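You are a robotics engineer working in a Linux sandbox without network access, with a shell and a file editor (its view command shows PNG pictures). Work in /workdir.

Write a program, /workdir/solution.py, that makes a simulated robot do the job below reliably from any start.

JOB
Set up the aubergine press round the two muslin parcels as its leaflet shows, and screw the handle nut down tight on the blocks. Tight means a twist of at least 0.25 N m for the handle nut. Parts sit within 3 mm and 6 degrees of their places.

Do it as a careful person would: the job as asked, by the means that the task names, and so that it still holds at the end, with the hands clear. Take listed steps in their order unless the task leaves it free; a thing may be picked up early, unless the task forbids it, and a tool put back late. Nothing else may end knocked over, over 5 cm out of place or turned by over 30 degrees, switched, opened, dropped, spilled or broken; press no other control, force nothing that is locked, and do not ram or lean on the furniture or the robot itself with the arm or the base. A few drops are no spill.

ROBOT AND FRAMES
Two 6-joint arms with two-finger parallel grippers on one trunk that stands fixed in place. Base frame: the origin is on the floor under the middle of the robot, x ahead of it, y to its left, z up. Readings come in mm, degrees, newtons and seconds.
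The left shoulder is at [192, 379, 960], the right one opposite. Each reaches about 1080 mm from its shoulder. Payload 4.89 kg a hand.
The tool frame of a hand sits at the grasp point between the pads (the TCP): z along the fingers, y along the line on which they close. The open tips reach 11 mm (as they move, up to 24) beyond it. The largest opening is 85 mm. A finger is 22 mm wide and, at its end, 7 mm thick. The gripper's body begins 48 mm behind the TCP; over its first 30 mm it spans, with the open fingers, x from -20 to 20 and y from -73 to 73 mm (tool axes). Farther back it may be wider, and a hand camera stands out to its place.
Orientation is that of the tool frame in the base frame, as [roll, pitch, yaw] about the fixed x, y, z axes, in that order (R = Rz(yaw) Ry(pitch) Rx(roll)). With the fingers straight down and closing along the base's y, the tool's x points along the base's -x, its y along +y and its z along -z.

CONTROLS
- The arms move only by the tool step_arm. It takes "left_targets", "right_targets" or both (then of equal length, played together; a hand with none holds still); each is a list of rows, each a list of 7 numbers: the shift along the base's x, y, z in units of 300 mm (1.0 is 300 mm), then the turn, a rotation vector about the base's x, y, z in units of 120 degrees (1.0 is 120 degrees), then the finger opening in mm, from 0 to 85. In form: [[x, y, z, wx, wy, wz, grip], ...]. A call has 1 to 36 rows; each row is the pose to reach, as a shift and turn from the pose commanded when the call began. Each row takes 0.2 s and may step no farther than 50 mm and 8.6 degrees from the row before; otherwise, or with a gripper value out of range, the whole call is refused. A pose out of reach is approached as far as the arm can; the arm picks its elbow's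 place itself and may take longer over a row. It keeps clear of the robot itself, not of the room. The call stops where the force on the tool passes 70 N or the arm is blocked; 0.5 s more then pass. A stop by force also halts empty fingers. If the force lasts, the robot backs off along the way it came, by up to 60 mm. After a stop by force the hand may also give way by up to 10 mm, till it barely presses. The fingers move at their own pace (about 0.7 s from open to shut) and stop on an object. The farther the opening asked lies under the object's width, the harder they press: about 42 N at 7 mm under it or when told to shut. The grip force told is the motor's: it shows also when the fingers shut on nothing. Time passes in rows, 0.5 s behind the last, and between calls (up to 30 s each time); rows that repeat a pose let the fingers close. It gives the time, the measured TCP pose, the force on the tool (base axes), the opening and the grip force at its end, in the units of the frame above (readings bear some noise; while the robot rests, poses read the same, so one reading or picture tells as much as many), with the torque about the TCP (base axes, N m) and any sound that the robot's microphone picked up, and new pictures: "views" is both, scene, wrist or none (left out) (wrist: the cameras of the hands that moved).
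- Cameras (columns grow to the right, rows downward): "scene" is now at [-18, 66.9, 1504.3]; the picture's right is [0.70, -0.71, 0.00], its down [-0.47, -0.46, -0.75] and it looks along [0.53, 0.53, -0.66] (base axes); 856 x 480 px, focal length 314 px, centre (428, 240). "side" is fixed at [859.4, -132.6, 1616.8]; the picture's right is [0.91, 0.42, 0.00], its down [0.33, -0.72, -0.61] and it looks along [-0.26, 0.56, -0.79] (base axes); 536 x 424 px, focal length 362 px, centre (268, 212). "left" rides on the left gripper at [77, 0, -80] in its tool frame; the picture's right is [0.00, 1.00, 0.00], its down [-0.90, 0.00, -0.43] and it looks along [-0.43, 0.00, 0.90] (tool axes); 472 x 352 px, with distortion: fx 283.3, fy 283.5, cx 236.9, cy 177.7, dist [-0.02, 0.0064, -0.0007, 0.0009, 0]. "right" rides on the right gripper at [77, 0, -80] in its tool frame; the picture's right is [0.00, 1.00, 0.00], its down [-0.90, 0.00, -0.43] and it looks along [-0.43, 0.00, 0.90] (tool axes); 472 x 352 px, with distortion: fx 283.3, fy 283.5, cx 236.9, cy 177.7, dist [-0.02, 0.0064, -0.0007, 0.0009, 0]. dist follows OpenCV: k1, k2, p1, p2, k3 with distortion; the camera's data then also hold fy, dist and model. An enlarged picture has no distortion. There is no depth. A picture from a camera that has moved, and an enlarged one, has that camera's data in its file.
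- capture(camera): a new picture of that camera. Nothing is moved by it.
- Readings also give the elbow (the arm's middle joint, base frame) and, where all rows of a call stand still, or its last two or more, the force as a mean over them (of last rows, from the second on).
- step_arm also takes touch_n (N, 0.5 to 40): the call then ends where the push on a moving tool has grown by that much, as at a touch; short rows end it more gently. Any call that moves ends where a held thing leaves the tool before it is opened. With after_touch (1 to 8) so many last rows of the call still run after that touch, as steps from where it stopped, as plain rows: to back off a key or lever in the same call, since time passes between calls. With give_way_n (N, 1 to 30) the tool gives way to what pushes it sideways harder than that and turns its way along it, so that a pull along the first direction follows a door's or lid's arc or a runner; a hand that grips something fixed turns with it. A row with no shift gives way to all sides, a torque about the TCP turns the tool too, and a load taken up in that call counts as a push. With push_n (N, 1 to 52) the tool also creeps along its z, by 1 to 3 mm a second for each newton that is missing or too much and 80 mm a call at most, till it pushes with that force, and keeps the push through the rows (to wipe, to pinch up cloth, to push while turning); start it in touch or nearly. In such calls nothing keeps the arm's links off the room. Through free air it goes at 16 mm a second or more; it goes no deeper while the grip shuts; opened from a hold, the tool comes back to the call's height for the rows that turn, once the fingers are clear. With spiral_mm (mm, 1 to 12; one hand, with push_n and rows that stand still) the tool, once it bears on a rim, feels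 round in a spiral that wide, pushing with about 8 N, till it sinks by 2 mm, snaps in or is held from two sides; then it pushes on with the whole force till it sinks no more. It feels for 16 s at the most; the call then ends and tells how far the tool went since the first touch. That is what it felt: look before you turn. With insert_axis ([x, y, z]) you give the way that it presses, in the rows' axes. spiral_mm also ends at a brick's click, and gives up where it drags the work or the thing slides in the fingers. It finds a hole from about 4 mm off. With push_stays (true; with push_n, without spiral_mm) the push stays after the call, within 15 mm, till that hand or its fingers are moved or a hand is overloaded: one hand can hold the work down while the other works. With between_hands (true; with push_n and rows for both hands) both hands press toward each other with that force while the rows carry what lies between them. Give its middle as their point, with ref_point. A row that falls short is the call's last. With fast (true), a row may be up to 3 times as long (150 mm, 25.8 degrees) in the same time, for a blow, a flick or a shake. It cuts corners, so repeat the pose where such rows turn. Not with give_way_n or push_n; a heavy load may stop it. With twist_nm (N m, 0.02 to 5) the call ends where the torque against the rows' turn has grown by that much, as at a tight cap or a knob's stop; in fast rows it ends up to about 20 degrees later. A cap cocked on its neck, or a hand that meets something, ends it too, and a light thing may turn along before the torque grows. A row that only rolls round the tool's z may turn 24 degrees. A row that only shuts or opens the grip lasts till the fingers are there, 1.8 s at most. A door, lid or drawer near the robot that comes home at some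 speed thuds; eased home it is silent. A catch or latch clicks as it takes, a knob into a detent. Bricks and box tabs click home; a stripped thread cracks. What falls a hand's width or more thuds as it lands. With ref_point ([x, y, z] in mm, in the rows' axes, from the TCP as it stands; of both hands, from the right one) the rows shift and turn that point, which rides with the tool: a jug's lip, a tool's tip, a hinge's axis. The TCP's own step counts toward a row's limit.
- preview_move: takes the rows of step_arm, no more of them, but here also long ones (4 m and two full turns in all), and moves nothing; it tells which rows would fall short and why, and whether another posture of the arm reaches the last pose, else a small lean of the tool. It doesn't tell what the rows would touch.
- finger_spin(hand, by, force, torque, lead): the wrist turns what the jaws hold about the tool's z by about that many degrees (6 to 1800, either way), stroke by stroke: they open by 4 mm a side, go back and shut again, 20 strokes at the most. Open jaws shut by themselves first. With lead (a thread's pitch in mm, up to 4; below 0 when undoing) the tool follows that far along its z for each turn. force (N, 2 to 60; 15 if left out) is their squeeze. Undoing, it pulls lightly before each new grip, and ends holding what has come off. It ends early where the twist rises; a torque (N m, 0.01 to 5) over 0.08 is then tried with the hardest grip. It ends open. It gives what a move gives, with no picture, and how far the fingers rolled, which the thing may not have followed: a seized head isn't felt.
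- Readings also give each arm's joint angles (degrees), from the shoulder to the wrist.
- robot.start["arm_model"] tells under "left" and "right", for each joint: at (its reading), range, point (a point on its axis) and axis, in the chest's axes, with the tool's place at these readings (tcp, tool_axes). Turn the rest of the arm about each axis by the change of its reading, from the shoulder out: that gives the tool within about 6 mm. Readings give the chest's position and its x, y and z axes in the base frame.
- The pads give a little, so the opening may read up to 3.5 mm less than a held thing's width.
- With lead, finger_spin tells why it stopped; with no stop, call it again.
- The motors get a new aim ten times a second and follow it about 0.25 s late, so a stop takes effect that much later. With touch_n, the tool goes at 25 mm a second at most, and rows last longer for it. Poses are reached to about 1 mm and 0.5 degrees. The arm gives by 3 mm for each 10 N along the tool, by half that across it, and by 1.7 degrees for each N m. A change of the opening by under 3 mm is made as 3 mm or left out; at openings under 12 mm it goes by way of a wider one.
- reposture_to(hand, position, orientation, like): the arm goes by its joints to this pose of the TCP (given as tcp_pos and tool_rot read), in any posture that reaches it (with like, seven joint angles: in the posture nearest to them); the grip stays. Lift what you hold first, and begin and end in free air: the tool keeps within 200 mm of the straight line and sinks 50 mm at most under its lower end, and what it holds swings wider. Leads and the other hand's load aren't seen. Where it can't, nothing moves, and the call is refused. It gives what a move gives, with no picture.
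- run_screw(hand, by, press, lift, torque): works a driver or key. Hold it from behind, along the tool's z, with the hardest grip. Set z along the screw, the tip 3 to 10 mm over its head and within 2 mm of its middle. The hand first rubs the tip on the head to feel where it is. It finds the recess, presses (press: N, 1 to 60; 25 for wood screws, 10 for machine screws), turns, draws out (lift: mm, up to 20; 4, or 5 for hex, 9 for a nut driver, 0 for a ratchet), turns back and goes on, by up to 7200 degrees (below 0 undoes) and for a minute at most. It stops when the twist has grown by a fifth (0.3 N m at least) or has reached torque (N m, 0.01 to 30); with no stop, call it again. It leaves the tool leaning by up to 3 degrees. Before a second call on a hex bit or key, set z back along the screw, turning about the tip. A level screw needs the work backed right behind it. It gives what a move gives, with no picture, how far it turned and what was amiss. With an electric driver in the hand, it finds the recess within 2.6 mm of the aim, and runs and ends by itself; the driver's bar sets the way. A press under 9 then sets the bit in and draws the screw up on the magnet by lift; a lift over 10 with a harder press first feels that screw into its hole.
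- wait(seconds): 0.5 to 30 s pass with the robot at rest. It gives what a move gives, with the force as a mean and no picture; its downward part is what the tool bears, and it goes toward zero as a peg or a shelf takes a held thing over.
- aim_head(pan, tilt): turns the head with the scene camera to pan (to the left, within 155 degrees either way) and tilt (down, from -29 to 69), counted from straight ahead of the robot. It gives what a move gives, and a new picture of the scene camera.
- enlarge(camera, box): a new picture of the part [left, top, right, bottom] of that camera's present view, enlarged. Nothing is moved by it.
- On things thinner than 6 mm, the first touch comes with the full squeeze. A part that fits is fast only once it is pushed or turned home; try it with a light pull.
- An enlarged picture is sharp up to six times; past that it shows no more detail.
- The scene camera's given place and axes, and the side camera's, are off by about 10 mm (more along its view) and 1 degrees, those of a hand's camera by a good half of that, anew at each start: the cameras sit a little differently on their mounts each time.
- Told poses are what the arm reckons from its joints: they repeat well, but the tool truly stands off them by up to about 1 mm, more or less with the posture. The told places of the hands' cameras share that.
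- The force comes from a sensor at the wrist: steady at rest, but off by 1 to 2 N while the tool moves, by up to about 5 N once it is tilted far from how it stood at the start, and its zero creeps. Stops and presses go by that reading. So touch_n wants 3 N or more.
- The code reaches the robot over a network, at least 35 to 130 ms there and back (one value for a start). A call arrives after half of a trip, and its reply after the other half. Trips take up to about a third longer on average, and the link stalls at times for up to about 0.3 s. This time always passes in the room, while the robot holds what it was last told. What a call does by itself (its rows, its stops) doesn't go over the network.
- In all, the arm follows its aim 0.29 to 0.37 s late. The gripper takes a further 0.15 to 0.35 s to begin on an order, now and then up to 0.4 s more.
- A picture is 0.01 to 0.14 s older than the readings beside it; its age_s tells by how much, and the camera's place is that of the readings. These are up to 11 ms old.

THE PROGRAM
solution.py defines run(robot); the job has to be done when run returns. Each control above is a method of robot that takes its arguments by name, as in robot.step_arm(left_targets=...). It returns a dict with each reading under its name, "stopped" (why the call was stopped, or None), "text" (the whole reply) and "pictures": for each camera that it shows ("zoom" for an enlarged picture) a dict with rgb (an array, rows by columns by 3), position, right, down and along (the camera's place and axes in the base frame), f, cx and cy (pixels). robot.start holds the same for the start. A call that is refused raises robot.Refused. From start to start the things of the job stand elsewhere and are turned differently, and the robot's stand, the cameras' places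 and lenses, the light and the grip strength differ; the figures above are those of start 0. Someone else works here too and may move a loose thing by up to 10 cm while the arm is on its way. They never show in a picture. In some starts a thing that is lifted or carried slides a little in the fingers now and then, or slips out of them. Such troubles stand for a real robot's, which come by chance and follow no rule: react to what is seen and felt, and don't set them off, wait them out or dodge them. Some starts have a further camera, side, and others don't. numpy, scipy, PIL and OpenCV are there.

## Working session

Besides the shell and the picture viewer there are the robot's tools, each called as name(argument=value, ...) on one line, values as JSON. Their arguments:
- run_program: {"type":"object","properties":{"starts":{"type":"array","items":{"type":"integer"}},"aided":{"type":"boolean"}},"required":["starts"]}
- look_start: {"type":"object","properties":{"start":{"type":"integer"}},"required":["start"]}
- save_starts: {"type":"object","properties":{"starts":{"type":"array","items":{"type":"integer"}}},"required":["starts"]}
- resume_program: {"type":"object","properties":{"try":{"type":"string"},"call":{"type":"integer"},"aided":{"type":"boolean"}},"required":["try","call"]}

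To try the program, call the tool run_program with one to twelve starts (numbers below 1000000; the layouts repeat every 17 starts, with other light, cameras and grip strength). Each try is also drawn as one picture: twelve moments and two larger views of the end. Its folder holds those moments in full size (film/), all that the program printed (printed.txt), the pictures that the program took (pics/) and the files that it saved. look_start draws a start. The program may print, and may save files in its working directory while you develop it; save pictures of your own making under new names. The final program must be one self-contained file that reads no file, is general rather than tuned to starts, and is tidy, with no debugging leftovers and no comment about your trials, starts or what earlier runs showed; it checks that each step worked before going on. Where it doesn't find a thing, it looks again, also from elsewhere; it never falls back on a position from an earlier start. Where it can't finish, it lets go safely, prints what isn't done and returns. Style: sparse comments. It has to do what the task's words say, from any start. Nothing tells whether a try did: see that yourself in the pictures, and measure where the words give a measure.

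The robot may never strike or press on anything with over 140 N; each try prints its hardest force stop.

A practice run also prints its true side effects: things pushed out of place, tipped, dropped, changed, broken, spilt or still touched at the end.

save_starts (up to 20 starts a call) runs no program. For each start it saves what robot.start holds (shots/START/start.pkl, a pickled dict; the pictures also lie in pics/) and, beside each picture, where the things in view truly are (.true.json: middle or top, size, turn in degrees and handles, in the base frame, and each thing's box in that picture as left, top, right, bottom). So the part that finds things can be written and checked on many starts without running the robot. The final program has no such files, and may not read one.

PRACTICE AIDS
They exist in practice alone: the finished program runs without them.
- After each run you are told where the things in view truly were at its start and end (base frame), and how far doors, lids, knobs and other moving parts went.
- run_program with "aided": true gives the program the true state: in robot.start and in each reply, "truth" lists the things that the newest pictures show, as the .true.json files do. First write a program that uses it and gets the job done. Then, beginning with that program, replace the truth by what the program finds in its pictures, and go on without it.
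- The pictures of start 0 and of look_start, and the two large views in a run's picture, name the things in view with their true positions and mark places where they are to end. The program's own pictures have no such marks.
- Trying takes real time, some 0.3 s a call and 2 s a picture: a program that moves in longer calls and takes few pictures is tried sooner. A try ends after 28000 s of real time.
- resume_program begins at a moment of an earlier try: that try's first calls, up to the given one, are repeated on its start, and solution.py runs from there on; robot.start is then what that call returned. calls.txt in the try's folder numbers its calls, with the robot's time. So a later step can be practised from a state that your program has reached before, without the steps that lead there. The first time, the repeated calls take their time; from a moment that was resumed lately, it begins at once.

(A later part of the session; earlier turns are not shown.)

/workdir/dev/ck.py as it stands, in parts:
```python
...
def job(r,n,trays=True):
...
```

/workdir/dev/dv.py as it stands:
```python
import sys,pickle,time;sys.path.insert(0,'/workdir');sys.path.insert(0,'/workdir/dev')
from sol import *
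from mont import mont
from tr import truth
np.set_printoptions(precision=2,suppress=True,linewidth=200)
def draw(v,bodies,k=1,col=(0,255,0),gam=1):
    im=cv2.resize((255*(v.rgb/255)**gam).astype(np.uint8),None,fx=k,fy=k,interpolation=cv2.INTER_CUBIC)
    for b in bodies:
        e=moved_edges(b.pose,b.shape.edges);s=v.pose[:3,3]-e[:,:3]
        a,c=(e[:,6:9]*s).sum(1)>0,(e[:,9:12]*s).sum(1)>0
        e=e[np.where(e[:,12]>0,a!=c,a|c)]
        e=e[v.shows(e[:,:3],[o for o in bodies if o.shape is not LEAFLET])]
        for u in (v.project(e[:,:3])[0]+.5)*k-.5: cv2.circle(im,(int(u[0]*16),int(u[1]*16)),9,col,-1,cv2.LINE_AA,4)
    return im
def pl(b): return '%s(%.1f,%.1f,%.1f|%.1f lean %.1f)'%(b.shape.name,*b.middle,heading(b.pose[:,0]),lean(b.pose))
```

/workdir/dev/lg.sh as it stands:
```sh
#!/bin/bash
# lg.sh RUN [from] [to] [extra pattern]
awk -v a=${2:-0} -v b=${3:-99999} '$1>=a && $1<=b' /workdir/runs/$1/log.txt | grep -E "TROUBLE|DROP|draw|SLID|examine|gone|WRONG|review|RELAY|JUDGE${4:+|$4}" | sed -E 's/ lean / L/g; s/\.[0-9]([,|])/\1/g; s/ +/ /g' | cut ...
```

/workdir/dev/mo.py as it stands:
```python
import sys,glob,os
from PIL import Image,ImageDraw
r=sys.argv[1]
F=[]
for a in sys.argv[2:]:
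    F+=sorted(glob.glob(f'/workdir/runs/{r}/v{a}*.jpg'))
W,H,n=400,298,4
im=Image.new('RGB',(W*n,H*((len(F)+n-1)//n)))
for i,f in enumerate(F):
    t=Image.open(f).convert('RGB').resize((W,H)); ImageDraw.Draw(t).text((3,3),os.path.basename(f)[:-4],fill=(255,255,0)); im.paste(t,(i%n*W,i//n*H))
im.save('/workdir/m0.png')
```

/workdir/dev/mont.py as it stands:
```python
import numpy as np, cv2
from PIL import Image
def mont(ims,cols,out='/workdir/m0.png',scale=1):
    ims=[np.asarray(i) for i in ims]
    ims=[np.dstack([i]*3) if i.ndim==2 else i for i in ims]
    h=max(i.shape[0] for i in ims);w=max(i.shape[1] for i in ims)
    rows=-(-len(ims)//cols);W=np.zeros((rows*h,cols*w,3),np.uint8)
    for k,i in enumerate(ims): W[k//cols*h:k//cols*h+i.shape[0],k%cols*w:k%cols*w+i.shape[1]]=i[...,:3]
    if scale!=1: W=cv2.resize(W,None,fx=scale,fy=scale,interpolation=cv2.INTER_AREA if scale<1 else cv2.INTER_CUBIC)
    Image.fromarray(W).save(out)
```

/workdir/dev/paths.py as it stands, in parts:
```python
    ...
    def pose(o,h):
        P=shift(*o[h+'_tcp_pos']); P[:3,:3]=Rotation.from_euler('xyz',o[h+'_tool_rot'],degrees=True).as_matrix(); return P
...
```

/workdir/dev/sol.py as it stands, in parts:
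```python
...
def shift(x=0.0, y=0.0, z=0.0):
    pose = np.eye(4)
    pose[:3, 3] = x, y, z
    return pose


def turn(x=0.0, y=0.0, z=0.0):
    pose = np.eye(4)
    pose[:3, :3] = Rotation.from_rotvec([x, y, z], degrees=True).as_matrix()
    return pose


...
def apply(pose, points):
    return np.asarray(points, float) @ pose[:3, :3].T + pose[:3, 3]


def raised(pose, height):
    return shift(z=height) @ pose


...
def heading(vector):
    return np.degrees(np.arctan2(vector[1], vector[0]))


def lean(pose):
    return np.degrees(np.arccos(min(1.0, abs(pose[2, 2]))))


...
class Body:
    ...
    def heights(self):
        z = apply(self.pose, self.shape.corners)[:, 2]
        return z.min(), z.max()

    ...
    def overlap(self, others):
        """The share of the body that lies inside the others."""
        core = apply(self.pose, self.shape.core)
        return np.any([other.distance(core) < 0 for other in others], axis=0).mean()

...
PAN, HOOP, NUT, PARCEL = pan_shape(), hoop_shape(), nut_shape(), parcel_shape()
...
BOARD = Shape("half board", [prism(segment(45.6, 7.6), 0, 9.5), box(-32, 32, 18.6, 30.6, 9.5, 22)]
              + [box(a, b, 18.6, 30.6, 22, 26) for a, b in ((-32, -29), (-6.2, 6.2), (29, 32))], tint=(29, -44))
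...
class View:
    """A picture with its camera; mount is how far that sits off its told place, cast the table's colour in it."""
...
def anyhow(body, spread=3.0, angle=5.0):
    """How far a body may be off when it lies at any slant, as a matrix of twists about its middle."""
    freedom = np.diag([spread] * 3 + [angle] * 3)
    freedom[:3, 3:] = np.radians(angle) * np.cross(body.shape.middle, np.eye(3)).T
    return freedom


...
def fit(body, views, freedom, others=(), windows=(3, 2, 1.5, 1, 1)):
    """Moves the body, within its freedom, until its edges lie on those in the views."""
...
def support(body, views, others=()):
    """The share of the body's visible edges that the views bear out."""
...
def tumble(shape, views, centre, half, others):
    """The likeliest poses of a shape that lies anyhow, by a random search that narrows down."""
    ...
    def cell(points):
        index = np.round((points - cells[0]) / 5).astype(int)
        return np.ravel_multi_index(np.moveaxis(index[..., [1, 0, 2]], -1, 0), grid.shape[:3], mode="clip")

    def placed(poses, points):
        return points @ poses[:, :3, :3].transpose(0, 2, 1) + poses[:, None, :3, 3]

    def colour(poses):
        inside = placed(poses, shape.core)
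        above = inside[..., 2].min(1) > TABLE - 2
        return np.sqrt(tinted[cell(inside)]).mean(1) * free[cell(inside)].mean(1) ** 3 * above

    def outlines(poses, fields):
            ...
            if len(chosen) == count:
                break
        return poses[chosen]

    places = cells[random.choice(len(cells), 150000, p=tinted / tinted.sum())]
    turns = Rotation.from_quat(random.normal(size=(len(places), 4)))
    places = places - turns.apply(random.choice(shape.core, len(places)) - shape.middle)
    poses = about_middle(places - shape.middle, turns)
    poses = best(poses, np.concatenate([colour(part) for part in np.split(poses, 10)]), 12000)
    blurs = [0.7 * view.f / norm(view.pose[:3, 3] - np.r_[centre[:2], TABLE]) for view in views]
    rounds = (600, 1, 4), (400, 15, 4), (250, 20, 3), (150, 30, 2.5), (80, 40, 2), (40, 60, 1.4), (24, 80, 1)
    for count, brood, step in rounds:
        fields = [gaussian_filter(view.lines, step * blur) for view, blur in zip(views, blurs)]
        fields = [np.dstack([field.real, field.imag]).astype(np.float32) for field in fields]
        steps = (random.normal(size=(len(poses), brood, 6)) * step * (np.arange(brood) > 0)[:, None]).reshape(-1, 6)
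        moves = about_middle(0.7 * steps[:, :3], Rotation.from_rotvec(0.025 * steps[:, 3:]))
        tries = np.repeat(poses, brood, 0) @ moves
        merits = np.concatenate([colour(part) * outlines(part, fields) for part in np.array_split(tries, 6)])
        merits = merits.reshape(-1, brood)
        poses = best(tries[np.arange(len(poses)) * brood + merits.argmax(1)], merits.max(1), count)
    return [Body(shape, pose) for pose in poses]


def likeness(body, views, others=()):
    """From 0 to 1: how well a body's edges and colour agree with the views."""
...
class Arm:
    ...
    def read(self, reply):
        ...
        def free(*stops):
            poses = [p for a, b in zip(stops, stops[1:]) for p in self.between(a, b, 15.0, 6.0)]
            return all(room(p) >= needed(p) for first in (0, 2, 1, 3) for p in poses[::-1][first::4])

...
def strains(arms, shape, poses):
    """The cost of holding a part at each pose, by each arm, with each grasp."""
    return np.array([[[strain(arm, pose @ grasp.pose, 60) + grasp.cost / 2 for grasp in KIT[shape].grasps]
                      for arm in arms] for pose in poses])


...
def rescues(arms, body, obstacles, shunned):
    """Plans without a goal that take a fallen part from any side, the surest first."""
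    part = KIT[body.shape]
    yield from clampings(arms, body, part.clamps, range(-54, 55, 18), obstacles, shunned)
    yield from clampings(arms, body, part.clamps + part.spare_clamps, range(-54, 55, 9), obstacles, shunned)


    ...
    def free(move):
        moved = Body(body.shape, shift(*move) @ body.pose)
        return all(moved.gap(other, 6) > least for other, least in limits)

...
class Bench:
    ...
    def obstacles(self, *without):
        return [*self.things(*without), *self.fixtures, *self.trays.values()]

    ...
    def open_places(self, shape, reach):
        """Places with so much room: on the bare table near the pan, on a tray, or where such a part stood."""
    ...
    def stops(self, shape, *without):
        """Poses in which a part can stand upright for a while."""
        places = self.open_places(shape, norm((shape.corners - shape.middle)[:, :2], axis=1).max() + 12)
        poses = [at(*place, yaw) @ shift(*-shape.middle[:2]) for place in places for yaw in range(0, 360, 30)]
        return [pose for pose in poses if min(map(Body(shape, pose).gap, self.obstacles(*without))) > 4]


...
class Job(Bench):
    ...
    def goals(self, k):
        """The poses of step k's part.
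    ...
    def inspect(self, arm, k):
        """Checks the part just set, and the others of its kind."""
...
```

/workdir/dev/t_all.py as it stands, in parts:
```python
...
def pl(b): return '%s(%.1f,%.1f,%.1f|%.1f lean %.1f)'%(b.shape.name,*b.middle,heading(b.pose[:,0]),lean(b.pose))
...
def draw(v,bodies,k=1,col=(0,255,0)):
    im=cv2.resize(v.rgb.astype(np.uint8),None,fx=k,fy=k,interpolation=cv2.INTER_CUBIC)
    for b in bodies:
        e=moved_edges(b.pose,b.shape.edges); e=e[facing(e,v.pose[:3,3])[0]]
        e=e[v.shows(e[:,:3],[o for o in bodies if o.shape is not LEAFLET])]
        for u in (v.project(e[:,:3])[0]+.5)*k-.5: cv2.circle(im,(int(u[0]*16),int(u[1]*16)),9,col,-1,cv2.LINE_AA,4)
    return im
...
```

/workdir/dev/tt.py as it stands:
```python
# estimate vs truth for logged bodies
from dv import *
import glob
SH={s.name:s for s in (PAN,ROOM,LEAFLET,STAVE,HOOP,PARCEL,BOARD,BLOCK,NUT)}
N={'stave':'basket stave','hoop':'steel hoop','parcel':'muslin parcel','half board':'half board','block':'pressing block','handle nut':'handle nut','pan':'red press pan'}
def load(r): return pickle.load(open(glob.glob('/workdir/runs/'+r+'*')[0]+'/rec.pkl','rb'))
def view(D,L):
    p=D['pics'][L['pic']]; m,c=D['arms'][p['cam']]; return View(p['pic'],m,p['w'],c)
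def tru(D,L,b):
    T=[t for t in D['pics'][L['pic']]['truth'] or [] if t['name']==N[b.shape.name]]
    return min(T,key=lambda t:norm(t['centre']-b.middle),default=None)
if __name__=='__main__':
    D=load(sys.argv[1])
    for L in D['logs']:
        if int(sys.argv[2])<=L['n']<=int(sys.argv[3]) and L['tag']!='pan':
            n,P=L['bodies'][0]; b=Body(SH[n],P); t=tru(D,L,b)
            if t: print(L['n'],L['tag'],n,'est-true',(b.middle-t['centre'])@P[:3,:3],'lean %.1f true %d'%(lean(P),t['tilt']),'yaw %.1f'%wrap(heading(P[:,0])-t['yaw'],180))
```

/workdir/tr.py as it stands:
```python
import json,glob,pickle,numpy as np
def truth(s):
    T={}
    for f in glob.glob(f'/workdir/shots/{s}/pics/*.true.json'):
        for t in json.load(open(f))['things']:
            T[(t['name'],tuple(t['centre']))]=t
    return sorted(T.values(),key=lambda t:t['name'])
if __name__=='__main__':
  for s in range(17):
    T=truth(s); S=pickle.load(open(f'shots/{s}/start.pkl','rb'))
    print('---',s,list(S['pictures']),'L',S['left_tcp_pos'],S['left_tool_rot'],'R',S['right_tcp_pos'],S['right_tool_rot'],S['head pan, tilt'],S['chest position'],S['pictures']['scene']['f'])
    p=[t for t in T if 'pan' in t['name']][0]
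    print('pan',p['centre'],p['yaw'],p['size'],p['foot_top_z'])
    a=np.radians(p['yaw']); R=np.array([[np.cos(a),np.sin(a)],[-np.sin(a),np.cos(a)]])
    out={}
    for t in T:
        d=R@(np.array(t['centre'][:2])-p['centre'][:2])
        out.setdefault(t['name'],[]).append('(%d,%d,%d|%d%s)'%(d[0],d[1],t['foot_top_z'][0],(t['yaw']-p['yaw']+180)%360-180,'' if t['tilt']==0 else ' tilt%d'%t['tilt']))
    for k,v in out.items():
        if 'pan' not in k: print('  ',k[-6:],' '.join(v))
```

```bash
cd /workdir/dev; python3 - <<'E'
import sys; sys.path.insert(0,'.')
from tt import *
D=load('051_start62')
for p in D['pics']:
    if p['n'] in (380,386,545,612,811) and p['truth']:
        print(p['n'],[(t['name'][:5],np.round(t['centre'],1).tolist(),t['tilt'],t['yaw']) for t in p['truth'] if t['name'] in('steel hoop','half board','red press pan')])
E
python3 mo.py 051_start62 0380 0386 0412 0545 0551 0612 0618 0811
```

```text
380 [('red p', [764.0, -6.0, 813.0], 0, 91.0), ('steel', [754.0, -6.0, 845.0], 0, 137.0), ('half ', [782.0, -102.0, 752.0], 134, 7.0), ('half ', [811.0, -349.0, 758.0], 0, -94.0)]
386 [('red p', [764.0, -6.0, 813.0], 0, 91.0), ('steel', [754.0, -6.0, 845.0], 0, 137.0), ('half ', [782.0, -102.0, 752.0], 134, 7.0), ('half ', [811.0, -349.0, 758.0], 0, -94.0)]
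545 [('red p', [764.0, -6.0, 813.0], 0, 91.0), ('steel', [754.0, -6.0, 845.0], 0, 137.0), ('half ', [776.0, -101.0, 752.0], 134, 7.0), ('half ', [728.0, -7.0, 831.0], 0, 92.0)]
612 [('red p', [764.0, -6.0, 813.0], 0, 91.0), ('steel', [754.0, -6.0, 845.0], 0, 137.0), ('half ', [776.0, -101.0, 752.0], 134, 7.0), ('half ', [728.0, -7.0, 831.0], 0, 92.0)]
811 [('red p', [764.0, -6.0, 813.0], 0, 91.0), ('steel', [754.0, -6.0, 845.0], 0, 137.0), ('half ', [776.0, -101.0, 752.0], 134, 7.0), ('half ', [728.0, -7.0, 831.0], 0, 92.0)]
```

View /workdir/m0.png

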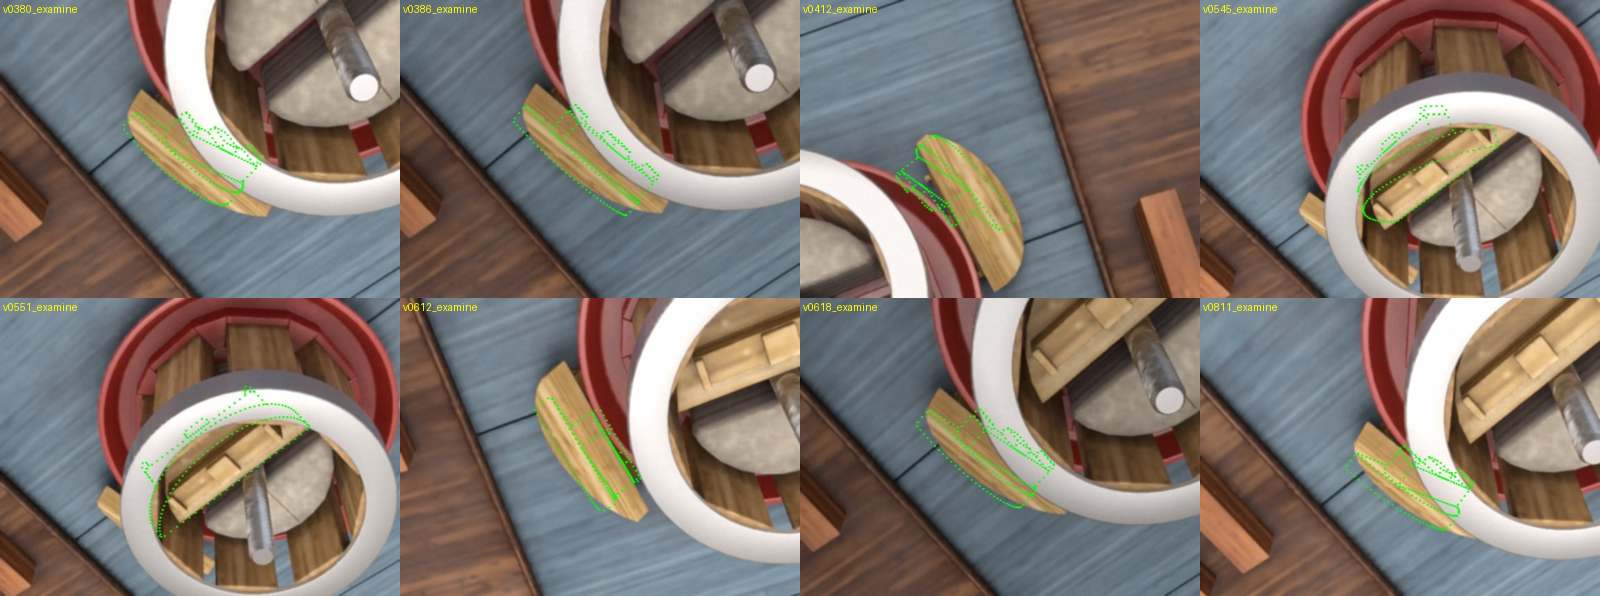

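```bash
cd /workdir/dev; cat ck.py dv.py; ls ../runs/051_start62/ck* | head -40 | xargs -n1 basename | tr '\n' ' '; cat > u1.py <<'E'
from tt import *
import time
D=load('051_start62')
C=pickle.load(open('/workdir/runs/051_start62/'+sorted(f for f in __import__('os').listdir('/workdir/runs/051_start62') if f.startswith('ck') and int(f[2:6])<=380)[-1],'rb'))
others=[Body(SH[t[0]],t[1]) for t in [C['pan'],*C['built'].values(),*C['loose']]]
def V(n):
    p=[p for p in D['pics'] if p['n']==n][0]; m,c=D['arms'][p['cam']]; return View(p['pic'],m,p['w'],c)
for ns in ((376,378,380),(608,610,612)):
    views=[V(n) for n in ns]
    c=np.array([782,-102,752.]) if ns[0]<400 else np.array([776,-101,752.])
    best=[]
    for yaw in (7,187):
      for tilt in (134,-134):
        P=shift(*c)@turn(z=yaw)@turn(x=tilt)@shift(*-BOARD.middle)
        b=Body(BOARD,P); h0=b.heights
        for dz in (0,4):
            b=Body(BOARD,raised(P,dz)); fit(b,views,anyhow(b),others,(5,3,2,1.5,1))
            print(yaw,tilt,np.round(h0),np.round(b.middle,1),round(lean(b.pose)),np.round(b.heights),'sup %.2f like %.2f overlap %.2f'%(support(b,views,others),likeness(b,views,others),b.overlap(others)))
    for r in range(2):
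        t=time.time(); T=tumble(BOARD,views,c,80,others)
        for b in T: fit(b,views,anyhow(b),others)
        print(sorted([(round(support(b,views,others),2),int(np.degrees(np.arccos(b.pose[2,2])))) for b in T])[::-1][:6],time.time()-t)
E
python3 u1.py
```

```text
# offline job from a checkpoint
from tt import *
import sol
sol.log=lambda *a,**k:None
class Fake:
    Refused=Exception
def job(r,n,trays=True):
    f=sorted(f for f in glob.glob(f'/workdir/runs/{r}/ck*.pkl') if int(f[-8:-4])<=n)[-1]; D=pickle.load(open(f,'rb'))
    R=Fake(); R.start=D['start']; J=Job(R); u=lambda t:Body(SH[t[0]],t[1])
    J.pan=u(D['pan']); J.fixtures=[u(b) for b in D['fixtures']]; J.loose=[u(b) for b in D['loose']]; J.built={k:u(b) for k,b in D['built'].items()}; J.__dict__.update(D['st']); J.homes=[u(b) for b in D.get('homes') or [t for t in D['loose'] if t[0]!='stave']]
    for a,t in zip(J.arms,D['arms']): a.mount,a.cast,a.calibrated,a.opening=t
    A={a.name:a for a in J.arms}; J.views=[View(p,A[c].mount,w,A[c].cast) for p,c,w in D['views']]
    J.trays={TRAYS[k]:Body(TRAYS[k],p) for k,p in D.get('trays',{}).items()}
    if J.views and not J.trays and trays: J.find_trays(J.views)
    for a,o in zip(J.arms,J.arms[::-1]): o.neighbour=[Body(PARKED_ARM,J.parking(a))]; o.table=J.frame
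    return J
import sys,pickle,time;sys.path.insert(0,'/workdir');sys.path.insert(0,'/workdir/dev')
from sol import *
from mont import mont
from tr import truth
np.set_printoptions(precision=2,suppress=True,linewidth=200)
def draw(v,bodies,k=1,col=(0,255,0),gam=1):
    im=cv2.resize((255*(v.rgb/255)**gam).astype(np.uint8),None,fx=k,fy=k,interpolation=cv2.INTER_CUBIC)
    for b in bodies:
        e=moved_edges(b.pose,b.shape.edges);s=v.pose[:3,3]-e[:,:3]
        a,c=(e[:,6:9]*s).sum(1)>0,(e[:,9:12]*s).sum(1)>0
        e=e[np.where(e[:,12]>0,a!=c,a|c)]
        e=e[v.shows(e[:,:3],[o for o in bodies if o.shape is not LEAFLET])]
        for u in (v.project(e[:,:3])[0]+.5)*k-.5: cv2.circle(im,(int(u[0]*16),int(u[1]*16)),9,col,-1,cv2.LINE_AA,4)
    return im
def pl(b): return '%s(%.1f,%.1f,%.1f|%.1f lean %.1f)'%(b.shape.name,*b.middle,heading(b.pose[:,0]),lean(b.pose))
ck0000.pkl ck0028.pkl ck0042.pkl ck0057.pkl ck0073.pkl ck0082.pkl ck0096.pkl ck0116.pkl ck0149.pkl ck0168.pkl ck0185.pkl ck0200.pkl ck0214.pkl ck0229.pkl ck0243.pkl ck0257.pkl ck0271.pkl ck0285.pkl ck0299.pkl ck0319.pkl ck0333.pkl ck0348.pkl ck0437.pkl ck0450.pkl ck0462.pkl ck0474.pkl ck0498.pkl ck0511.pkl ck0526.pkl ck0561.pkl ck0580.pkl ck0618.pkl ck0691.pkl ck0695.pkl ck0714.pkl ck0724.pkl ck0743.pkl ck0773.pkl ck0858.pkl ck0862.pkl 7 134 [737. 775.] [ 782.1 -102.1  751.1] 44 [735. 774.] sup 0.34 like 0.19 overlap 0.05
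7 134 [737. 775.] [ 781.6 -101.3  757.3] 44 [741. 780.] sup 0.32 like 0.18 overlap 0.07
7 -134 [740. 775.] [ 782.2 -102.4  751.6] 45 [740. 774.] sup 0.95 like 0.62 overlap 0.00
7 -134 [740. 775.] [ 782.1 -102.4  752.3] 45 [740. 775.] sup 0.96 like 0.62 overlap 0.00
187 134 [737. 775.] [ 782.3 -102.   752. ] 44 [737. 775.] sup 0.39 like 0.22 overlap 0.00
187 134 [737. 775.] [ 782.1 -101.9  754.1] 45 [739. 777.] sup 0.38 like 0.21 overlap 0.00
187 -134 [740. 775.] [ 781.6 -101.4  752.4] 44 [740. 775.] sup 0.43 like 0.26 overlap 0.17
187 -134 [740. 775.] [ 781.7 -101.9  754.8] 46 [743. 778.] sup 0.40 like 0.24 overlap 0.17
[(np.float32(0.5), 87), (np.float32(0.48), 94), (np.float32(0.47), 84), (np.float32(0.43), 112), (np.float32(0.43), 105), (np.float32(0.43), 94)] 8.764862298965454
[(np.float32(0.44), 96), (np.float32(0.43), 91), (np.float32(0.42), 90), (np.float32(0.41), 85), (np.float32(0.4), 111), (np.float32(0.4), 91)] 8.83089804649353
7 134 [737. 775.] [ 774.4 -101.9  750.2] 48 [735. 773.] sup 0.38 like 0.23 overlap 0.10
7 134 [737. 775.] [ 775.1 -101.7  755.5] 46 [740. 778.] sup 0.32 like 0.18 overlap 0.10
7 -134 [740. 775.] [ 776.2 -101.3  751.5] 46 [739. 774.] sup 0.97 like 0.62 overlap 0.00
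7 -134 [740. 775.] [ 776.1 -101.2  752.2] 46 [740. 775.] sup 0.95 like 0.60 overlap 0.00
187 134 [737. 775.] [ 776.  -100.7  752.5] 45 [736. 775.] sup 0.38 like 0.21 overlap 0.00
187 134 [737. 775.] [ 776.2 -100.6  755.1] 45 [740. 778.] sup 0.39 like 0.21 overlap 0.00
187 -134 [740. 775.] [ 775.7 -101.6  752. ] 49 [740. 775.] sup 0.46 like 0.28 overlap 0.17
187 -134 [740. 775.] [ 775.5 -101.2  756.7] 45 [744. 780.] sup 0.41 like 0.24 overlap 0.17
[(np.float32(0.52), 85), (np.float32(0.49), 103), (np.float32(0.48), 92), (np.float32(0.47), 105), (np.float32(0.47), 93), (np.float32(0.46), 92)] 8.70821762084961
[(np.float32(0.55), 105), (np.float32(0.5), 97), (np.float32(0.5), 93), (np.float32(0.49), 93), (np.float32(0.49), 93), (np.float32(0.48), 93)] 8.598356246948242
```

```bash
cd /workdir/dev; cat > u2.py <<'E'
from tt import *
import time,inspect,sol
exec(open('u1.py').read().split('for ns in')[0].split('import time')[1])
src=inspect.getsource(sol.tumble)
src=src.replace("    poses = best(poses, np.concatenate([colour(part) for part in np.split(poses, 10)]), 12000)","""    cc=np.concatenate([colour(part) for part in np.split(poses, 10)]); print('near',near(poses).sum(), 'colour true',colour(TRUE[None]),'top',np.sort(cc)[[-1,-100,-1000,-12000]], 'free',free[cell(placed(TRUE[None],shape.core))].mean(), np.sqrt(tinted[cell(placed(TRUE[None],shape.core))]).round(1))
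    poses = best(poses, cc, 12000); print('near',near(poses).sum())""")
src=src.replace("merits.max(1), count)\n","merits.max(1), count)\n        print(count,'near',near(poses).sum(),'true',colour(TRUE[None]),outlines(np.r_[TRUE[None],poses],fields)[0],'best',np.sort(merits.max(1))[[-1,-count]],colour(poses[:3]),outlines(poses,fields)[:3])\n")
exec(src,sol.__dict__)
views=[V(n) for n in (376,378,380)]
c=np.array([782,-102,752.]); b=Body(BOARD,shift(*c)@turn(z=7)@turn(x=-134)@shift(*-BOARD.middle)); fit(b,views,anyhow(b),others)
sol.TRUE=b.pose
def near(P):
    d=norm(P[:,:3,:3]@BOARD.middle+P[:,:3,3]-b.middle,axis=1); a=np.einsum('nij,ij->n',P[:,:3,:3],b.pose[:3,:3])
    return (d<8)&(a>1+2*np.cos(np.radians(18)))
sol.near=near
sol.tumble(BOARD,views,c,80,others)
mont([draw(v,[b]) for v in views],3)
E
python3 u2.py
```

```text
near 2 colour true [0.64] top [0.73 0.64 0.56 0.37] free 1.0 [[0.6 0.7 0.8 0.5 0.9 0.6 0.4 0.6 0.3 0.4 0.7 0.6 0.7 0.4 0.7 0.8 0.6 0.8 0.9 0.6 0.7 0.6 0.4 0.8 0.5 0.8 0.9 0.3 0.7 1.  0.8 0.8 0.5 0.8 0.5 0.8 0.4 0.7 0.6 0.7]]
near 2
600 near 0 true [0.64] 0.11239548675623989 best [0.1  0.04] [0.69 0.57 0.6 ] [0.14 0.17 0.16]
400 near 0 true [0.64] 0.11297915916300579 best [0.11 0.02] [0.67 0.7  0.69] [0.17 0.15 0.16]
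250 near 0 true [0.64] 0.12902969975109196 best [0.12 0.03] [0.7  0.68 0.72] [0.17 0.17 0.16]
150 near 0 true [0.64] 0.1419015898086816 best [0.13 0.03] [0.73 0.72 0.7 ] [0.18 0.18 0.19]
80 near 0 true [0.64] 0.15963617366966418 best [0.14 0.04] [0.73 0.73 0.73] [0.19 0.19 0.19]
40 near 0 true [0.64] 0.19290000666425458 best [0.14 0.05] [0.74 0.73 0.7 ] [0.2  0.19 0.2 ]
24 near 0 true [0.64] 0.22363836240530446 best [0.15 0.05] [0.75 0.73 0.72] [0.2 0.2 0.2]
```

View /workdir/m0.png

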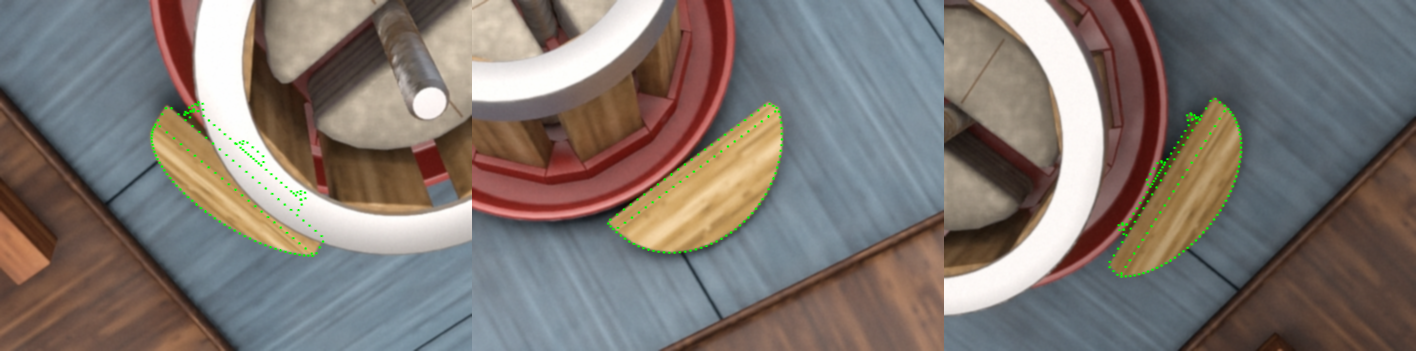

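```bash
cd /workdir/dev; python3 - <<'E'
from tt import *
for f in ('drops1','drops2','drops3','drops4'):
    D=pickle.load(open(f+'.pkl','rb')); print(f,type(D),len(D)); x=D[0] if isinstance(D,list) else list(D.items())[0]; print(str(x)[:600])
E
cat mj.py | head -80
```

```text
drops1 <class 'list'> 498
{'i': 436, 'start': array([[  -0.82,   -0.54,   -0.17,  778.67],
       [   0.54,   -0.84,    0.04, -204.55],
       [  -0.16,   -0.06,    0.98,  809.8 ],
       [   0.  ,    0.  ,    0.  ,    1.  ]]), 'end': array([[  -0.99,    0.09,    0.13,  748.26],
       [  -0.15,   -0.32,   -0.93, -220.96],
       [  -0.04,   -0.94,    0.33,  779.25],
       [   0.  ,    0.  ,    0.  ,    1.  ]]), 'others': [(array([[   0.36,    0.93,   -0.  ,  800.07],
       [  -0.93,    0.36,   -0.  , -316.23],
       [   0.  ,    0.  ,    1.  ,  745.  ],
       [   0.  ,    0.  ,    0.  ,    1.  ]]), array([[   0.31
drops2 <class 'list'> 497
{'i': 219, 'start': array([[ -0.81,  -0.59,  -0.  , 735.87],
       [  0.59,  -0.81,  -0.  ,  32.12],
       [ -0.  ,  -0.  ,   1.  , 757.21],
       [  0.  ,   0.  ,   0.  ,   1.  ]]), 'end': array([[ -0.86,   0.  ,  -0.51, 735.58],
       [  0.51,   0.13,  -0.85,  28.2 ],
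       [  0.06,  -0.99,  -0.11, 757.9 ],
       [  0.  ,   0.  ,   0.  ,   1.  ]]), 'others': [], 'inpress': False, 'verdict': 'rescue'}
drops3 <class 'list'> 849
{'i': np.int64(73), 'start': array([[  -0.98,    0.21,    0.05,  784.06],
       [  -0.21,   -0.98,    0.02, -114.55],
       [   0.05,    0.01,    1.  ,  808.62],
       [   0.  ,    0.  ,    0.  ,    1.  ]]), 'end': array([[  -0.98,    0.17,    0.  ,  779.1 ],
       [  -0.17,   -0.98,   -0.  , -108.5 ],
       [   0.  ,   -0.  ,    1.  ,  765.54],
       [   0.  ,    0.  ,    0.  ,    1.  ]]), 'others': [], 'inpress': True, 'verdict': 'take'}
drops4 <class 'list'> 802
{'i': np.int64(778), 'start': array([[  0.1 ,   1.  ,  -0.  , 635.03],
       [ -1.  ,   0.1 ,  -0.  , 438.8 ],
       [ -0.  ,   0.  ,   1.  , 803.52],
       [  0.  ,   0.  ,   0.  ,   1.  ]]), 'end': array([[  0.15,   0.94,   0.31, 638.17],
       [ -0.99,   0.14,   0.05, 432.06],
       [ -0.  ,  -0.31,   0.95, 767.41],
       [  0.  ,   0.  ,   0.  ,   1.  ]]), 'others': [], 'inpress': True, 'verdict': 'rescue'}
# rough drop model from my own shapes
from ck import *
import mujoco
def pieces(shape):
    out=[];P=shape.corners; idx=list(shape.first)+[len(shape.planes)]
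    for a,b in zip(idx,idx[1:]):
        pl=shape.planes[a:b]; d=(P@pl[:,:3].T+pl[:,3]).max(1); out.append(P[d<0.02])
    return out
PC={}
def drop(J,body,vel,spin,seconds=2.5,fr=0.6):
    assets={};W=[]
    def geoms(sh,dens=700):
        if sh not in PC: PC[sh]=pieces(sh)
        s=''
        for i,p in enumerate(PC[sh]):
            nm='m%d_%d'%(id(sh),i); assets[nm]='<mesh name="%s" vertex="%s"/>'%(nm,' '.join('%.5f'%x for x in (p/1000).ravel()))
            s+='<geom type="mesh" mesh="%s" density="%d"/>'%(nm,dens)
        return s
    def pq(P):
        q=Rotation.from_matrix(P[:3,:3]).as_quat(); return 'pos="%f %f %f" quat="%f %f %f %f"'%(*P[:3,3]/1000,q[3],*q[:3])
    W.append('<body %s><geom type="box" pos="0 0.145 -0.02" size="0.665 0.335 0.02"/></body>'%pq(J.frame))
    for t in J.trays.values():
        a,b,_=t.shape.corners.max(0)/1000
        W.append('<body %s>%s<geom type="box" pos="0 0 0" size="%f %f 0.005"/></body>'%(pq(t.pose),geoms(t.shape),a,b))
    for b in [J.pan,*J.fixtures[1:],*J.built.values()]: W.append('<body %s>%s</body>'%(pq(b.pose),geoms(b.shape)))
    free=[body]+[b for b in J.loose if norm((b.middle-body.middle)[:2])<260]
    for b in free: W.append('<body %s><freejoint/>%s</body>'%(pq(raised(b.pose,.2)),geoms(b.shape,5000 if b.shape in ROUND else 700)))
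    X='<mujoco><option timestep="0.001" cone="elliptic"/><default><geom friction="%f 0.005 0.0003" condim="6" solref="0.006 0.7"/></default><asset>%s</asset><worldbody><geom type="plane" size="3 3 .1"/>%s</worldbody></mujoco>'%(fr,''.join(assets.values()),''.join(W))
    m=mujoco.MjModel.from_xml_string(X); d=mujoco.MjData(m)
    d.qvel[:3]=np.array(vel)/1000; d.qvel[3:6]=spin
    for k in range(int(seconds*10)):
        mujoco.mj_step(m,d,100)
        if k>3 and abs(d.qvel).max()<.03 or d.qpos[2]<.5: break
    out=[]
    for i,b in enumerate(free):
        q=d.qpos[7*i:7*i+7]; P=shift(*q[:3]*1000); P[:3,:3]=Rotation.from_quat([*q[4:],q[3]]).as_matrix(); out.append(P)
    return free,out
JC={}
def world(p):
    key=p['run'],p['n']
    J=job(p['run'],p['n'],False); sh=SH[p['shape']]
    cand=[b for b in J.loose if b.shape is sh]
    first=[q for q in PATHS if q['run']==p['run'] and q['shape']==p['shape'] and p['n']-8<q['n']<=p['n']][0]
    m=Body(sh,first['way'][0]@first['load']).middle
    if cand: J.loose.remove(min(cand,key=lambda b:norm((b.middle-m)[:2])))
    return J
PATHS=pickle.load(open('paths.pkl','rb'))
if __name__=='__main__':
    rnd=np.random.default_rng(int(sys.argv[1])); N=int(sys.argv[2]); OUT=[]
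    wts=np.array([len(p['way']) for p in PATHS],float); wts/=wts.sum(); t=time.time()
    for it in range(N):
        i=rnd.choice(len(PATHS),p=wts); p=PATHS[i]; J=world(p)
        k=rnd.integers(1,len(p['way'])); s=rnd.random(); a,b=p['way'][k-1],p['way'][k]
        P=b.copy(); P[:3,3]=a[:3,3]+s*(b-a)[:3,3]; body=Body(SH[p['shape']],P@p['load'])
        if min(map(body.gap,J.obstacles()))<0: continue
        free,out=drop(J,body,(b-a)[:3,3]*5,rnd.normal(size=3)*.8)
        OUT.append(dict(i=i,start=body.pose,end=out[0],others=[(b.pose,o) for b,o in zip(free[1:],out[1:]) if norm(b.pose-o)>4]))
    pickle.dump(OUT,open('drops%s.pkl'%sys.argv[1],'wb')); print(len(OUT),time.time()-t)
```

```bash
cd /workdir/dev; python3 - <<'E'
from tt import *
PATHS=pickle.load(open('paths.pkl','rb'))
R={}
for f in ('drops1','drops2','drops3','drops4'):
    for d in pickle.load(open(f+'.pkl','rb')):
        sh=SH[PATHS[d['i']]['shape']]; b=Body(sh,d['end'])
        if b.heights[0]>735: R.setdefault(sh.name,[]).append((d['end'][2,:3],b.heights[0]<747,d['inpress']))
for n,L in R.items():
    U=np.array([l[0] for l in L]); low=np.array([l[1] for l in L]); print(n,len(L),'low',low.sum())
    if SH[n] is HOOP: U=np.c_[0*U[:,0],norm(U[:,:2],axis=1),U[:,2]]
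    U=U[low]
    for k in range(7):
        if not len(U): break
        c=(U@U.T>np.cos(np.radians(7))); j=c.sum(1).argmax(); print('   ',U[c[j]].mean(0).round(2),c[j].sum()); U=U[~c[j]]
    print('    rest',len(U))
E
```

```text
parcel 313 low 208
    [-0. -1.  0.] 46
    [-0.01 -0.01  1.  ] 20
    [0. 1. 0.] 17
    [-0.01  0.   -1.  ] 14
    [ 0.26 -0.96 -0.01] 13
    [-0.2  -0.98 -0.01] 13
    [-0.    0.95  0.31] 9
    rest 76
stave 900 low 586
    [-0.    1.    0.03] 106
    [-0.02 -1.    0.02] 87
    [-0.  0.  1.] 74
    [ 1.   -0.   -0.01] 36
    [ 0.    0.96 -0.29] 34
    [-0.02 -0.96 -0.27] 31
    [-1.    0.   -0.01] 19
    rest 199
half board 532 low 177
    [-0.01 -0.    1.  ] 78
    [ 0.01 -0.75 -0.67] 33
    [ 0.02  0.83 -0.55] 10
    [-0. -0. -1.] 7
    [-0.17 -0.83 -0.53] 6
    [ 0.17 -0.85 -0.5 ] 5
    [-0.12 -0.19  0.97] 4
    rest 34
handle nut 269 low 152
    [-0.  0.  1.] 41
    [ 0.16 -0.91 -0.39] 16
    [ 0.01 -0.   -1.  ] 16
    [ 0.17  0.9  -0.38] 14
    [-0.1  -0.91 -0.38] 11
    [-0.15  0.91 -0.38] 10
    [ 0.29 -0.92 -0.25] 7
    rest 37
block 313 low 124
    [-0. -0.  1.] 51
    [-1.    0.04 -0.  ] 16
    [-0.02 -0.05 -1.  ] 14
    [ 1. -0.  0.] 11
    [ 0.03  0.15 -0.99] 6
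    [0.28 0.   0.96] 3
    [-0.99 -0.11 -0.04] 2
    rest 21
hoop 287 low 100
    [ 0.    0.08 -1.  ] 39
    [0.   0.01 1.  ] 33
    [0.   0.93 0.38] 24
    [0.   0.68 0.74] 1
    [0.   0.17 0.99] 1
    [ 0.    0.4  -0.92] 1
    [ 0.    0.72 -0.69] 1
    rest 0
```

```bash
cd /workdir/dev; ./lg.sh 051_start51 0 400 'rescue|found parcel|plan|set_down|placed' | head -40; cat > u3.py <<'E'
from ck import *
import sys
J=job('051_start51',int(sys.argv[1]))
for b in J.loose:
    if b.shape is PARCEL: print(pl(b), b.pose[2,:3])
print(J.built.keys(),J.front,pl(J.pan))
E
python3 u3.py 110
```

```text
 25 57s found parcel(989,286,771|-41.1 L0.0) 1.75
 25 57s found parcel(908,365,771|-47.4 L0.0) 1.60
 25 57s plan 0 parcel(989,286,771|-41.1 L0.0) left 12.00 34.50 50.50 2.60 direct
 39 104s placed 0 [ 0.38 -0.76 0.01] 0.20 0.95
 39 104s plan 1 parcel(908,365,771|-47.4 L0.0) left 12.00 34.50 50.50 2.41 direct
 50 127s DROP parcel 7 28 parcel(802,365,833|-113.5 L11.1)
 50 127s TROUBLE forced drop
 66 156s review 1 14
 66 156s gone half board(858,315,758|-43.2 L0.0)
 72 184s examine half board(856,303,758|-42.2 L0.0) 0.82 half board(855,304,757|-42.2 L0.8) 0.82 0.67
 78 203s examine parcel(895,383,771|-86.0 L0.0) 0.41 parcel(897,379,763|-88.7 L86.5) 0.78 0.61
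 78 203s found parcel(897,379,763|-88.7 L86.5) 1.02
 78 203s rescue parcel(897,379,763|-88.7 L86.5) -0.06 left 3.49 53 68
 89 238s set_down [ 0.75 -1.97 -0.16 -0.07 0.31 0.03] [0.8 0.1 0.7] stopped in row 19 (left 
 103 277s examine parcel(909,365,762|179.8 L83.8) 0.78 parcel(908,365,764|179.7 L83.5) 0.79 0.62
 103 277s found parcel(909,365,763|-0.3 L83.8) 1.63
 103 277s rescue parcel(909,365,763|-0.3 L83.8) -0.11 left 6.24 53 60
 113 307s set_down [ 0.45 -1.96 0.24 -0.24 0.16 -0.31] [0.6 0. 1.1] stopped in row 19 (left 
 127 348s examine parcel(972,506,797|50.9 L85.5) 0.36 parcel(961,526,809|-39.7 L24.0) 0.57 0.48
 133 367s examine parcel(911,369,764|134.4 L71.2) 0.56 parcel(909,364,765|134.7 L84.6) 0.84 0.65
 133 367s found parcel(909,364,765|-45.3 L84.6) 1.14
 133 367s rescue parcel(909,364,765|-45.3 L84.6) -0.09 left 5.44 53 68
 144 404s set_down [-0.74 -5.46 -0.32 -0.2 0.06 -0.2 ] [ 0.2 -0.2 0.6] stopped in row 18 (left 
 158 432s examine parcel(903,369,771|-43.0 L0.0) 0.42 parcel(906,364,764|133.9 L88.8) 0.83 0.65
 158 432s found parcel(906,364,764|133.9 L88.8) 1.02
 158 432s rescue parcel(906,364,764|133.9 L88.8) 0.02 left 1.19 53 68
 168 466s set_down [ 0.86 -1.44 -0.18 0.13 0.24 0.19] [ 0.5 -0.1 0.5] stopped in row 20 (left 
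 184 516s examine parcel(979,290,771|41.6 L0.0) 0.54 parcel(989,285,762|-134.8 L81.4) 0.83 0.66
 184 516s found parcel(989,285,762|45.2 L81.4) 1.15
 184 516s rescue parcel(989,285,762|45.2 L81.4) -0.15 left 19.90 53 68
 191 539s TROUBLE the parcel isn't where it was
 210 590s examine parcel(981,289,771|41.9 L0.0) 0.53 parcel(990,284,765|-134.5 L82.5) 0.79 0.62
 210 590s found parcel(990,284,765|45.5 L82.5) 1.15
 210 590s rescue parcel(990,284,765|45.5 L82.5) -0.13 left 19.46 53 68
 220 619s set_down [ 1.2 -4.98 -0.44 -0.26 0.33 -0.11] [-0.2 -0.3 0.6] stopped in row 18 (left 
 236 666s examine parcel(987,281,771|2.6 L0.0) 0.44 parcel(991,287,764|-178.3 L88.6) 0.88 0.70
 236 666s found parcel(991,287,764|1.7 L88.6) 1.06
 236 666s rescue parcel(991,287,764|1.7 L88.6) -0.02 left 18.05 53 68
 246 700s set_down [ 0.14 -3.45 -0.58 -0.36 -0.35 -0.19] [0.2 0.3 0.8] stopped in row 19 (left 
 260 728s examine parcel(909,361,771|-47.3 L0.0) 0.44 parcel(907,364,764|-44.1 L87.2) 0.79 0.62
parcel(909.0,365.5,763.4|-0.3 lean 83.8) [ 0.22 -0.97 -0.11]
dict_keys([0]) 1 pan(695.5,437.9,812.5|-39.5 lean 0.0)
```

```bash
cd /workdir/dev; cat > u3.py <<'E'
from ck import *
import sys
J=job('051_start51',int(sys.argv[1]))
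b=[b for b in J.loose if b.shape is PARCEL][0]
print(J.frame[:2,3],heading(J.frame[:,0]),[a.calibrated for a in J.arms], [a.shoulder for a in J.arms])
others=J.obstacles(b); goals=J.goals(1)
print('direct costs',strains(J.ready,PARCEL,goals).min((0,2)))
t=time.time(); stops=J.stops(PARCEL,b); print(len(stops), np.unique(np.array([apply(s,PARCEL.middle).round()for s in stops]),axis=0))
c=strains(J.ready,PARCEL,stops); print('stops costs',c.min((0,2)), [(apply(s,PARCEL.middle).round(),x.round(1)) for s,x in zip(stops,c[:,1].min(1)) if x<np.inf][:10])
R=list(islice(rescues(J.ready,b,others,Counter()),80)); print(len(R),Counter(p.arm.name for p in R))
print(J.open_places(PARCEL,60))
print(J.open_places(PARCEL,PARCEL.radius+5), PARCEL.radius)
E
python3 u3.py 110; ls ../runs/051_start51/ | grep -v "^v0\|^v1\|^ck" 
```

```text
[660.16 432.66] -42.101591610693255 [True, False] [array([ 60.2, 420. , 960. ]), array([  60.2, -420. ,  960. ])]
direct costs [0.6]
25 [[615. 278. 766.]
 [908. 365. 771.]
 [989. 286. 771.]]
calls.txt
film
film.png
log.txt
pics
printed.txt
rec.pkl
solution.pyTraceback (most recent call last):
  File "/workdir/dev/u3.py", line 9, in <module>
    c=strains(J.ready,PARCEL,stops); print('stops costs',c.min((0,2)), [(apply(s,PARCEL.middle).round(),x.round(1)) for s,x in zip(stops,c[:,1].min(1)) if x<np.inf][:10])
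                                                                                                                                         ~^^^^^
IndexError: index 1 is out of bounds for axis 1 with size 1
```

```bash
cd /workdir/dev; grep -n "plan 13" ../runs/051_start65/log.txt | head -2; awk '/plan 13/{f=1} f' ../runs/051_start65/log.txt | grep -E "plan|TROUBLE|DROP|seat|placed|other|review|in press|JUDGE|skew|set |found|SLID" | cut -c1-170 | head -70; echo; awk '/plan 13/{f=1} f' ../runs/051_start56/log.txt | grep -E "plan|TROUBLE|DROP|seat|placed|other|review|in press|JUDGE|skew|found|SLID" | cut -c1-170 | head -40
```

```text
359: 441 1048s plan 13 block(666.5,-318.1,757.0|174.9 lean 0.0) right 10.00 72 85 2.30 direct
376: 473 1122s plan 13 block(730.5,-322.3,757.0|148.0 lean 0.0) right 10.00 72 85 2.49 direct
 441 1048s plan 13 block(666.5,-318.1,757.0|174.9 lean 0.0) right 10.00 72 85 2.30 direct
 451 1069s DROP block 8 9 block(738.1,-50.7,884.8|171.7 lean 0.2)
 451 1069s TROUBLE forced drop
 467 1098s skew [ 1.01 -0.37] 0.93
 467 1098s review 13 2
 473 1122s found block(712.0,-249.0,758.0|167.3 lean 5.5) 1.05
 473 1122s plan 13 block(730.5,-322.3,757.0|148.0 lean 0.0) right 10.00 72 85 2.49 direct
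 484 1150s set [ 0.07 -0.17 -1.02 -0.21  0.11  0.03] [0.2 0.2 0.2] [0.02 0.06 0.02] stopped in row 14 (right
 485 1150s seat [0.47 0.58 0.  ] 0.21 height 1.11 0.96
 488 1154s placed 13 [ 0.04  0.41 -0.01] 0.30 0.86
 488 1154s skew [-0.51  1.1 ] 0.91
 488 1154s plan 14 block(712.0,-249.0,758.0|167.3 lean 5.5) right 10.00 72 85 2.27 direct
 498 1172s set [ -6.78  -0.69 -25.09   0.19  -0.38  -0.01] [ 3.7 -0.6 -1.4] [ 0.06  0.03 -0.01] stopped in row 6 (right 
 499 1172s seat [ 2.35 -1.19 25.58] 0.43 height 25.58 0.36
 502 1176s set [ -7.81  -0.06 -31.91   0.05  -0.37   0.21] [ 1.3  0.1 -1. ] [ 0.02  0.11 -0.01] stopped in row 4 (right 
 503 1176s seat [ 2.35 -0.79 33.4 ] 0.49 height 33.40 0.42
 506 1180s set [ -7.64  -0.17 -30.6   -0.05  -0.45   0.09] [ 0.8  0.2 -1.5] [-0.01 -0.04 -0.01] stopped in row 6 (right 
 507 1180s seat [ 2.23 -0.65 31.36] 0.49 height 31.36 0.45
 508 1182s TROUBLE the block doesn't go into its place
 529 1226s skew [0.19 1.04] 0.95
 529 1226s   in press block(746.5,-50.9,851.6|-7.7 lean 0.1) 0.85 [0.4  0.35 0.08] 0.96
 529 1226s review 14 2
 529 1226s plan 14 block(902.0,-121.7,752.0|120.0 lean 0.0) right 0.00 20 36 3.63 direct
 539 1250s set [-0.3  -0.79 -0.37 -0.09 -0.31  0.29] [0.9 0.4 0.1] [-0.02  0.11  0.01] stopped in row 14 (right
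 540 1250s seat [0.97 0.47 0.  ] 0.58 height 0.61 0.85
 543 1254s   other 13 [0.11 1.06 0.06] 0.18 0.84
 543 1254s placed 14 [1.29 0.27 0.02] 0.62 0.88
 543 1254s skew [-0.06  1.07] 0.97
 543 1254s plan 15 handle nut(769.3,-443.4,763.3|84.4 lean 0.0) right 0.00 29.50 45.50 0.00 direct
 553 1273s DROP handle nut 11 12 handle nut(764.3,-53.9,936.8|6.8 lean 0.3)
 553 1273s TROUBLE forced drop
 569 1303s skew [0.54 0.75] 0.83
 569 1303s review 15 0
 575 1330s found handle nut(768.0,-115.6,873.6|-173.6 lean 0.4) 1.20
 575 1330s plan 15 handle nut(768.0,-115.6,873.6|-173.6 lean 0.4) right 0.00 29.50 45.50 0.00 direct
 585 1364s set [ 0.61 -0.9  -0.48 -0.19  0.01 -0.14] [ 0.9 -0.4 -3.2] [ 0.1  -0.01  0.01] stopped in row 18 (right
 586 1364s seat [ 0.91 -0.03 -0.  ] 0.19 height 0.65 0.60
 589 1367s placed 15 [ 0.75 -0.33  0.05] 0.18 0.78
 589 1367s skew [1.2  0.02] 0.93
 708 1598s JUDGE stave x8 1.6/0; hoop x1 0.3/0; parcel x2 1.6/3; half b x2 1.0/1; block x2 4.4/2

 659 1573s plan 13 block(724.4,-144.9,757.0|87.4 lean 0.0) left 0.00 20 36 3.02 direct
 670 1597s DROP block 9 11 block(823.2,53.9,886.0|97.6 lean 0.2)
 670 1597s TROUBLE forced drop
 686 1622s skew [ 0.36 -0.38] 0.90
 686 1622s   in press block(769.1,26.3,850.8|85.2 lean 0.3) 0.45 [-54.49 -19.    -0.66] 12.44
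 686 1622s review 13 3
 686 1622s plan 13 block(722.5,-197.3,757.0|87.9 lean 0.0) left 0.00 20 36 6.41 direct
 699 1656s seat [ 0.08 -0.18  0.  ] 0.17 height 0.36 0.93
 702 1660s placed 13 [-0.14 -0.05  0.  ] 0.22 0.95
 702 1660s skew [-0.53 -0.91] 0.98
 702 1660s plan 14 block(770.1,27.3,850.8|85.1 lean 0.3) left 10.00 72 76 6.35 direct
 705 1668s TROUBLE the block isn't where it was
 722 1695s skew [-0.22 -0.56] 0.89
 722 1695s review 14 1
 728 1714s found block(769.5,25.3,866.4|76.1 lean 0.5) 1.74
 728 1714s plan 14 block(769.5,25.3,866.4|76.1 lean 0.5) left 10.00 72 85 2.60 direct
 739 1741s seat [ 0.67 -0.81  0.  ] 0.28 height 0.21 0.89
 742 1745s   other 13 [ 0.48 -0.37  0.03] 0.22 0.85
 742 1745s placed 14 [0.45 0.25 0.04] 0.48 0.93
 742 1745s skew [ 0.32 -1.06] 0.93
 742 1745s plan 15 handle nut(701.2,-254.1,763.3|1.0 lean 0.0) right 8.00 29.50 45.50 3.41 direct
 753 1767s DROP handle nut 9 10 handle nut(826.8,28.6,937.5|22.6 lean 0.2)
 753 1767s TROUBLE forced drop
 770 1796s skew [-0.14 -0.36] 0.95
 770 1796s review 15 0
 782 1847s skew [-0.19 -0.51] 0.95
 782 1847s review 15 0
 801 1936s found handle nut(753.3,-324.9,763.2|30.2 lean 0.0) 1.56
 801 1936s plan 15 handle nut(753.3,-324.9,763.2|30.2 lean 0.0) right 8.00 29.50 45.50 4.35 direct
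 814 1974s seat [ 0.68  0.15 -0.  ] 0.26 height -0.94 0.64
 817 1978s placed 15 [ 0.14 -0.01 -0.01] 0.18 0.78
 817 1978s skew [ 0.32 -0.64] 0.93
 917 2169s JUDGE stave x8 1.1/1; hoop x1 1.5/0; parcel x2 1.2/1; half b x2 2.0/1; block x2 2.6/1
```

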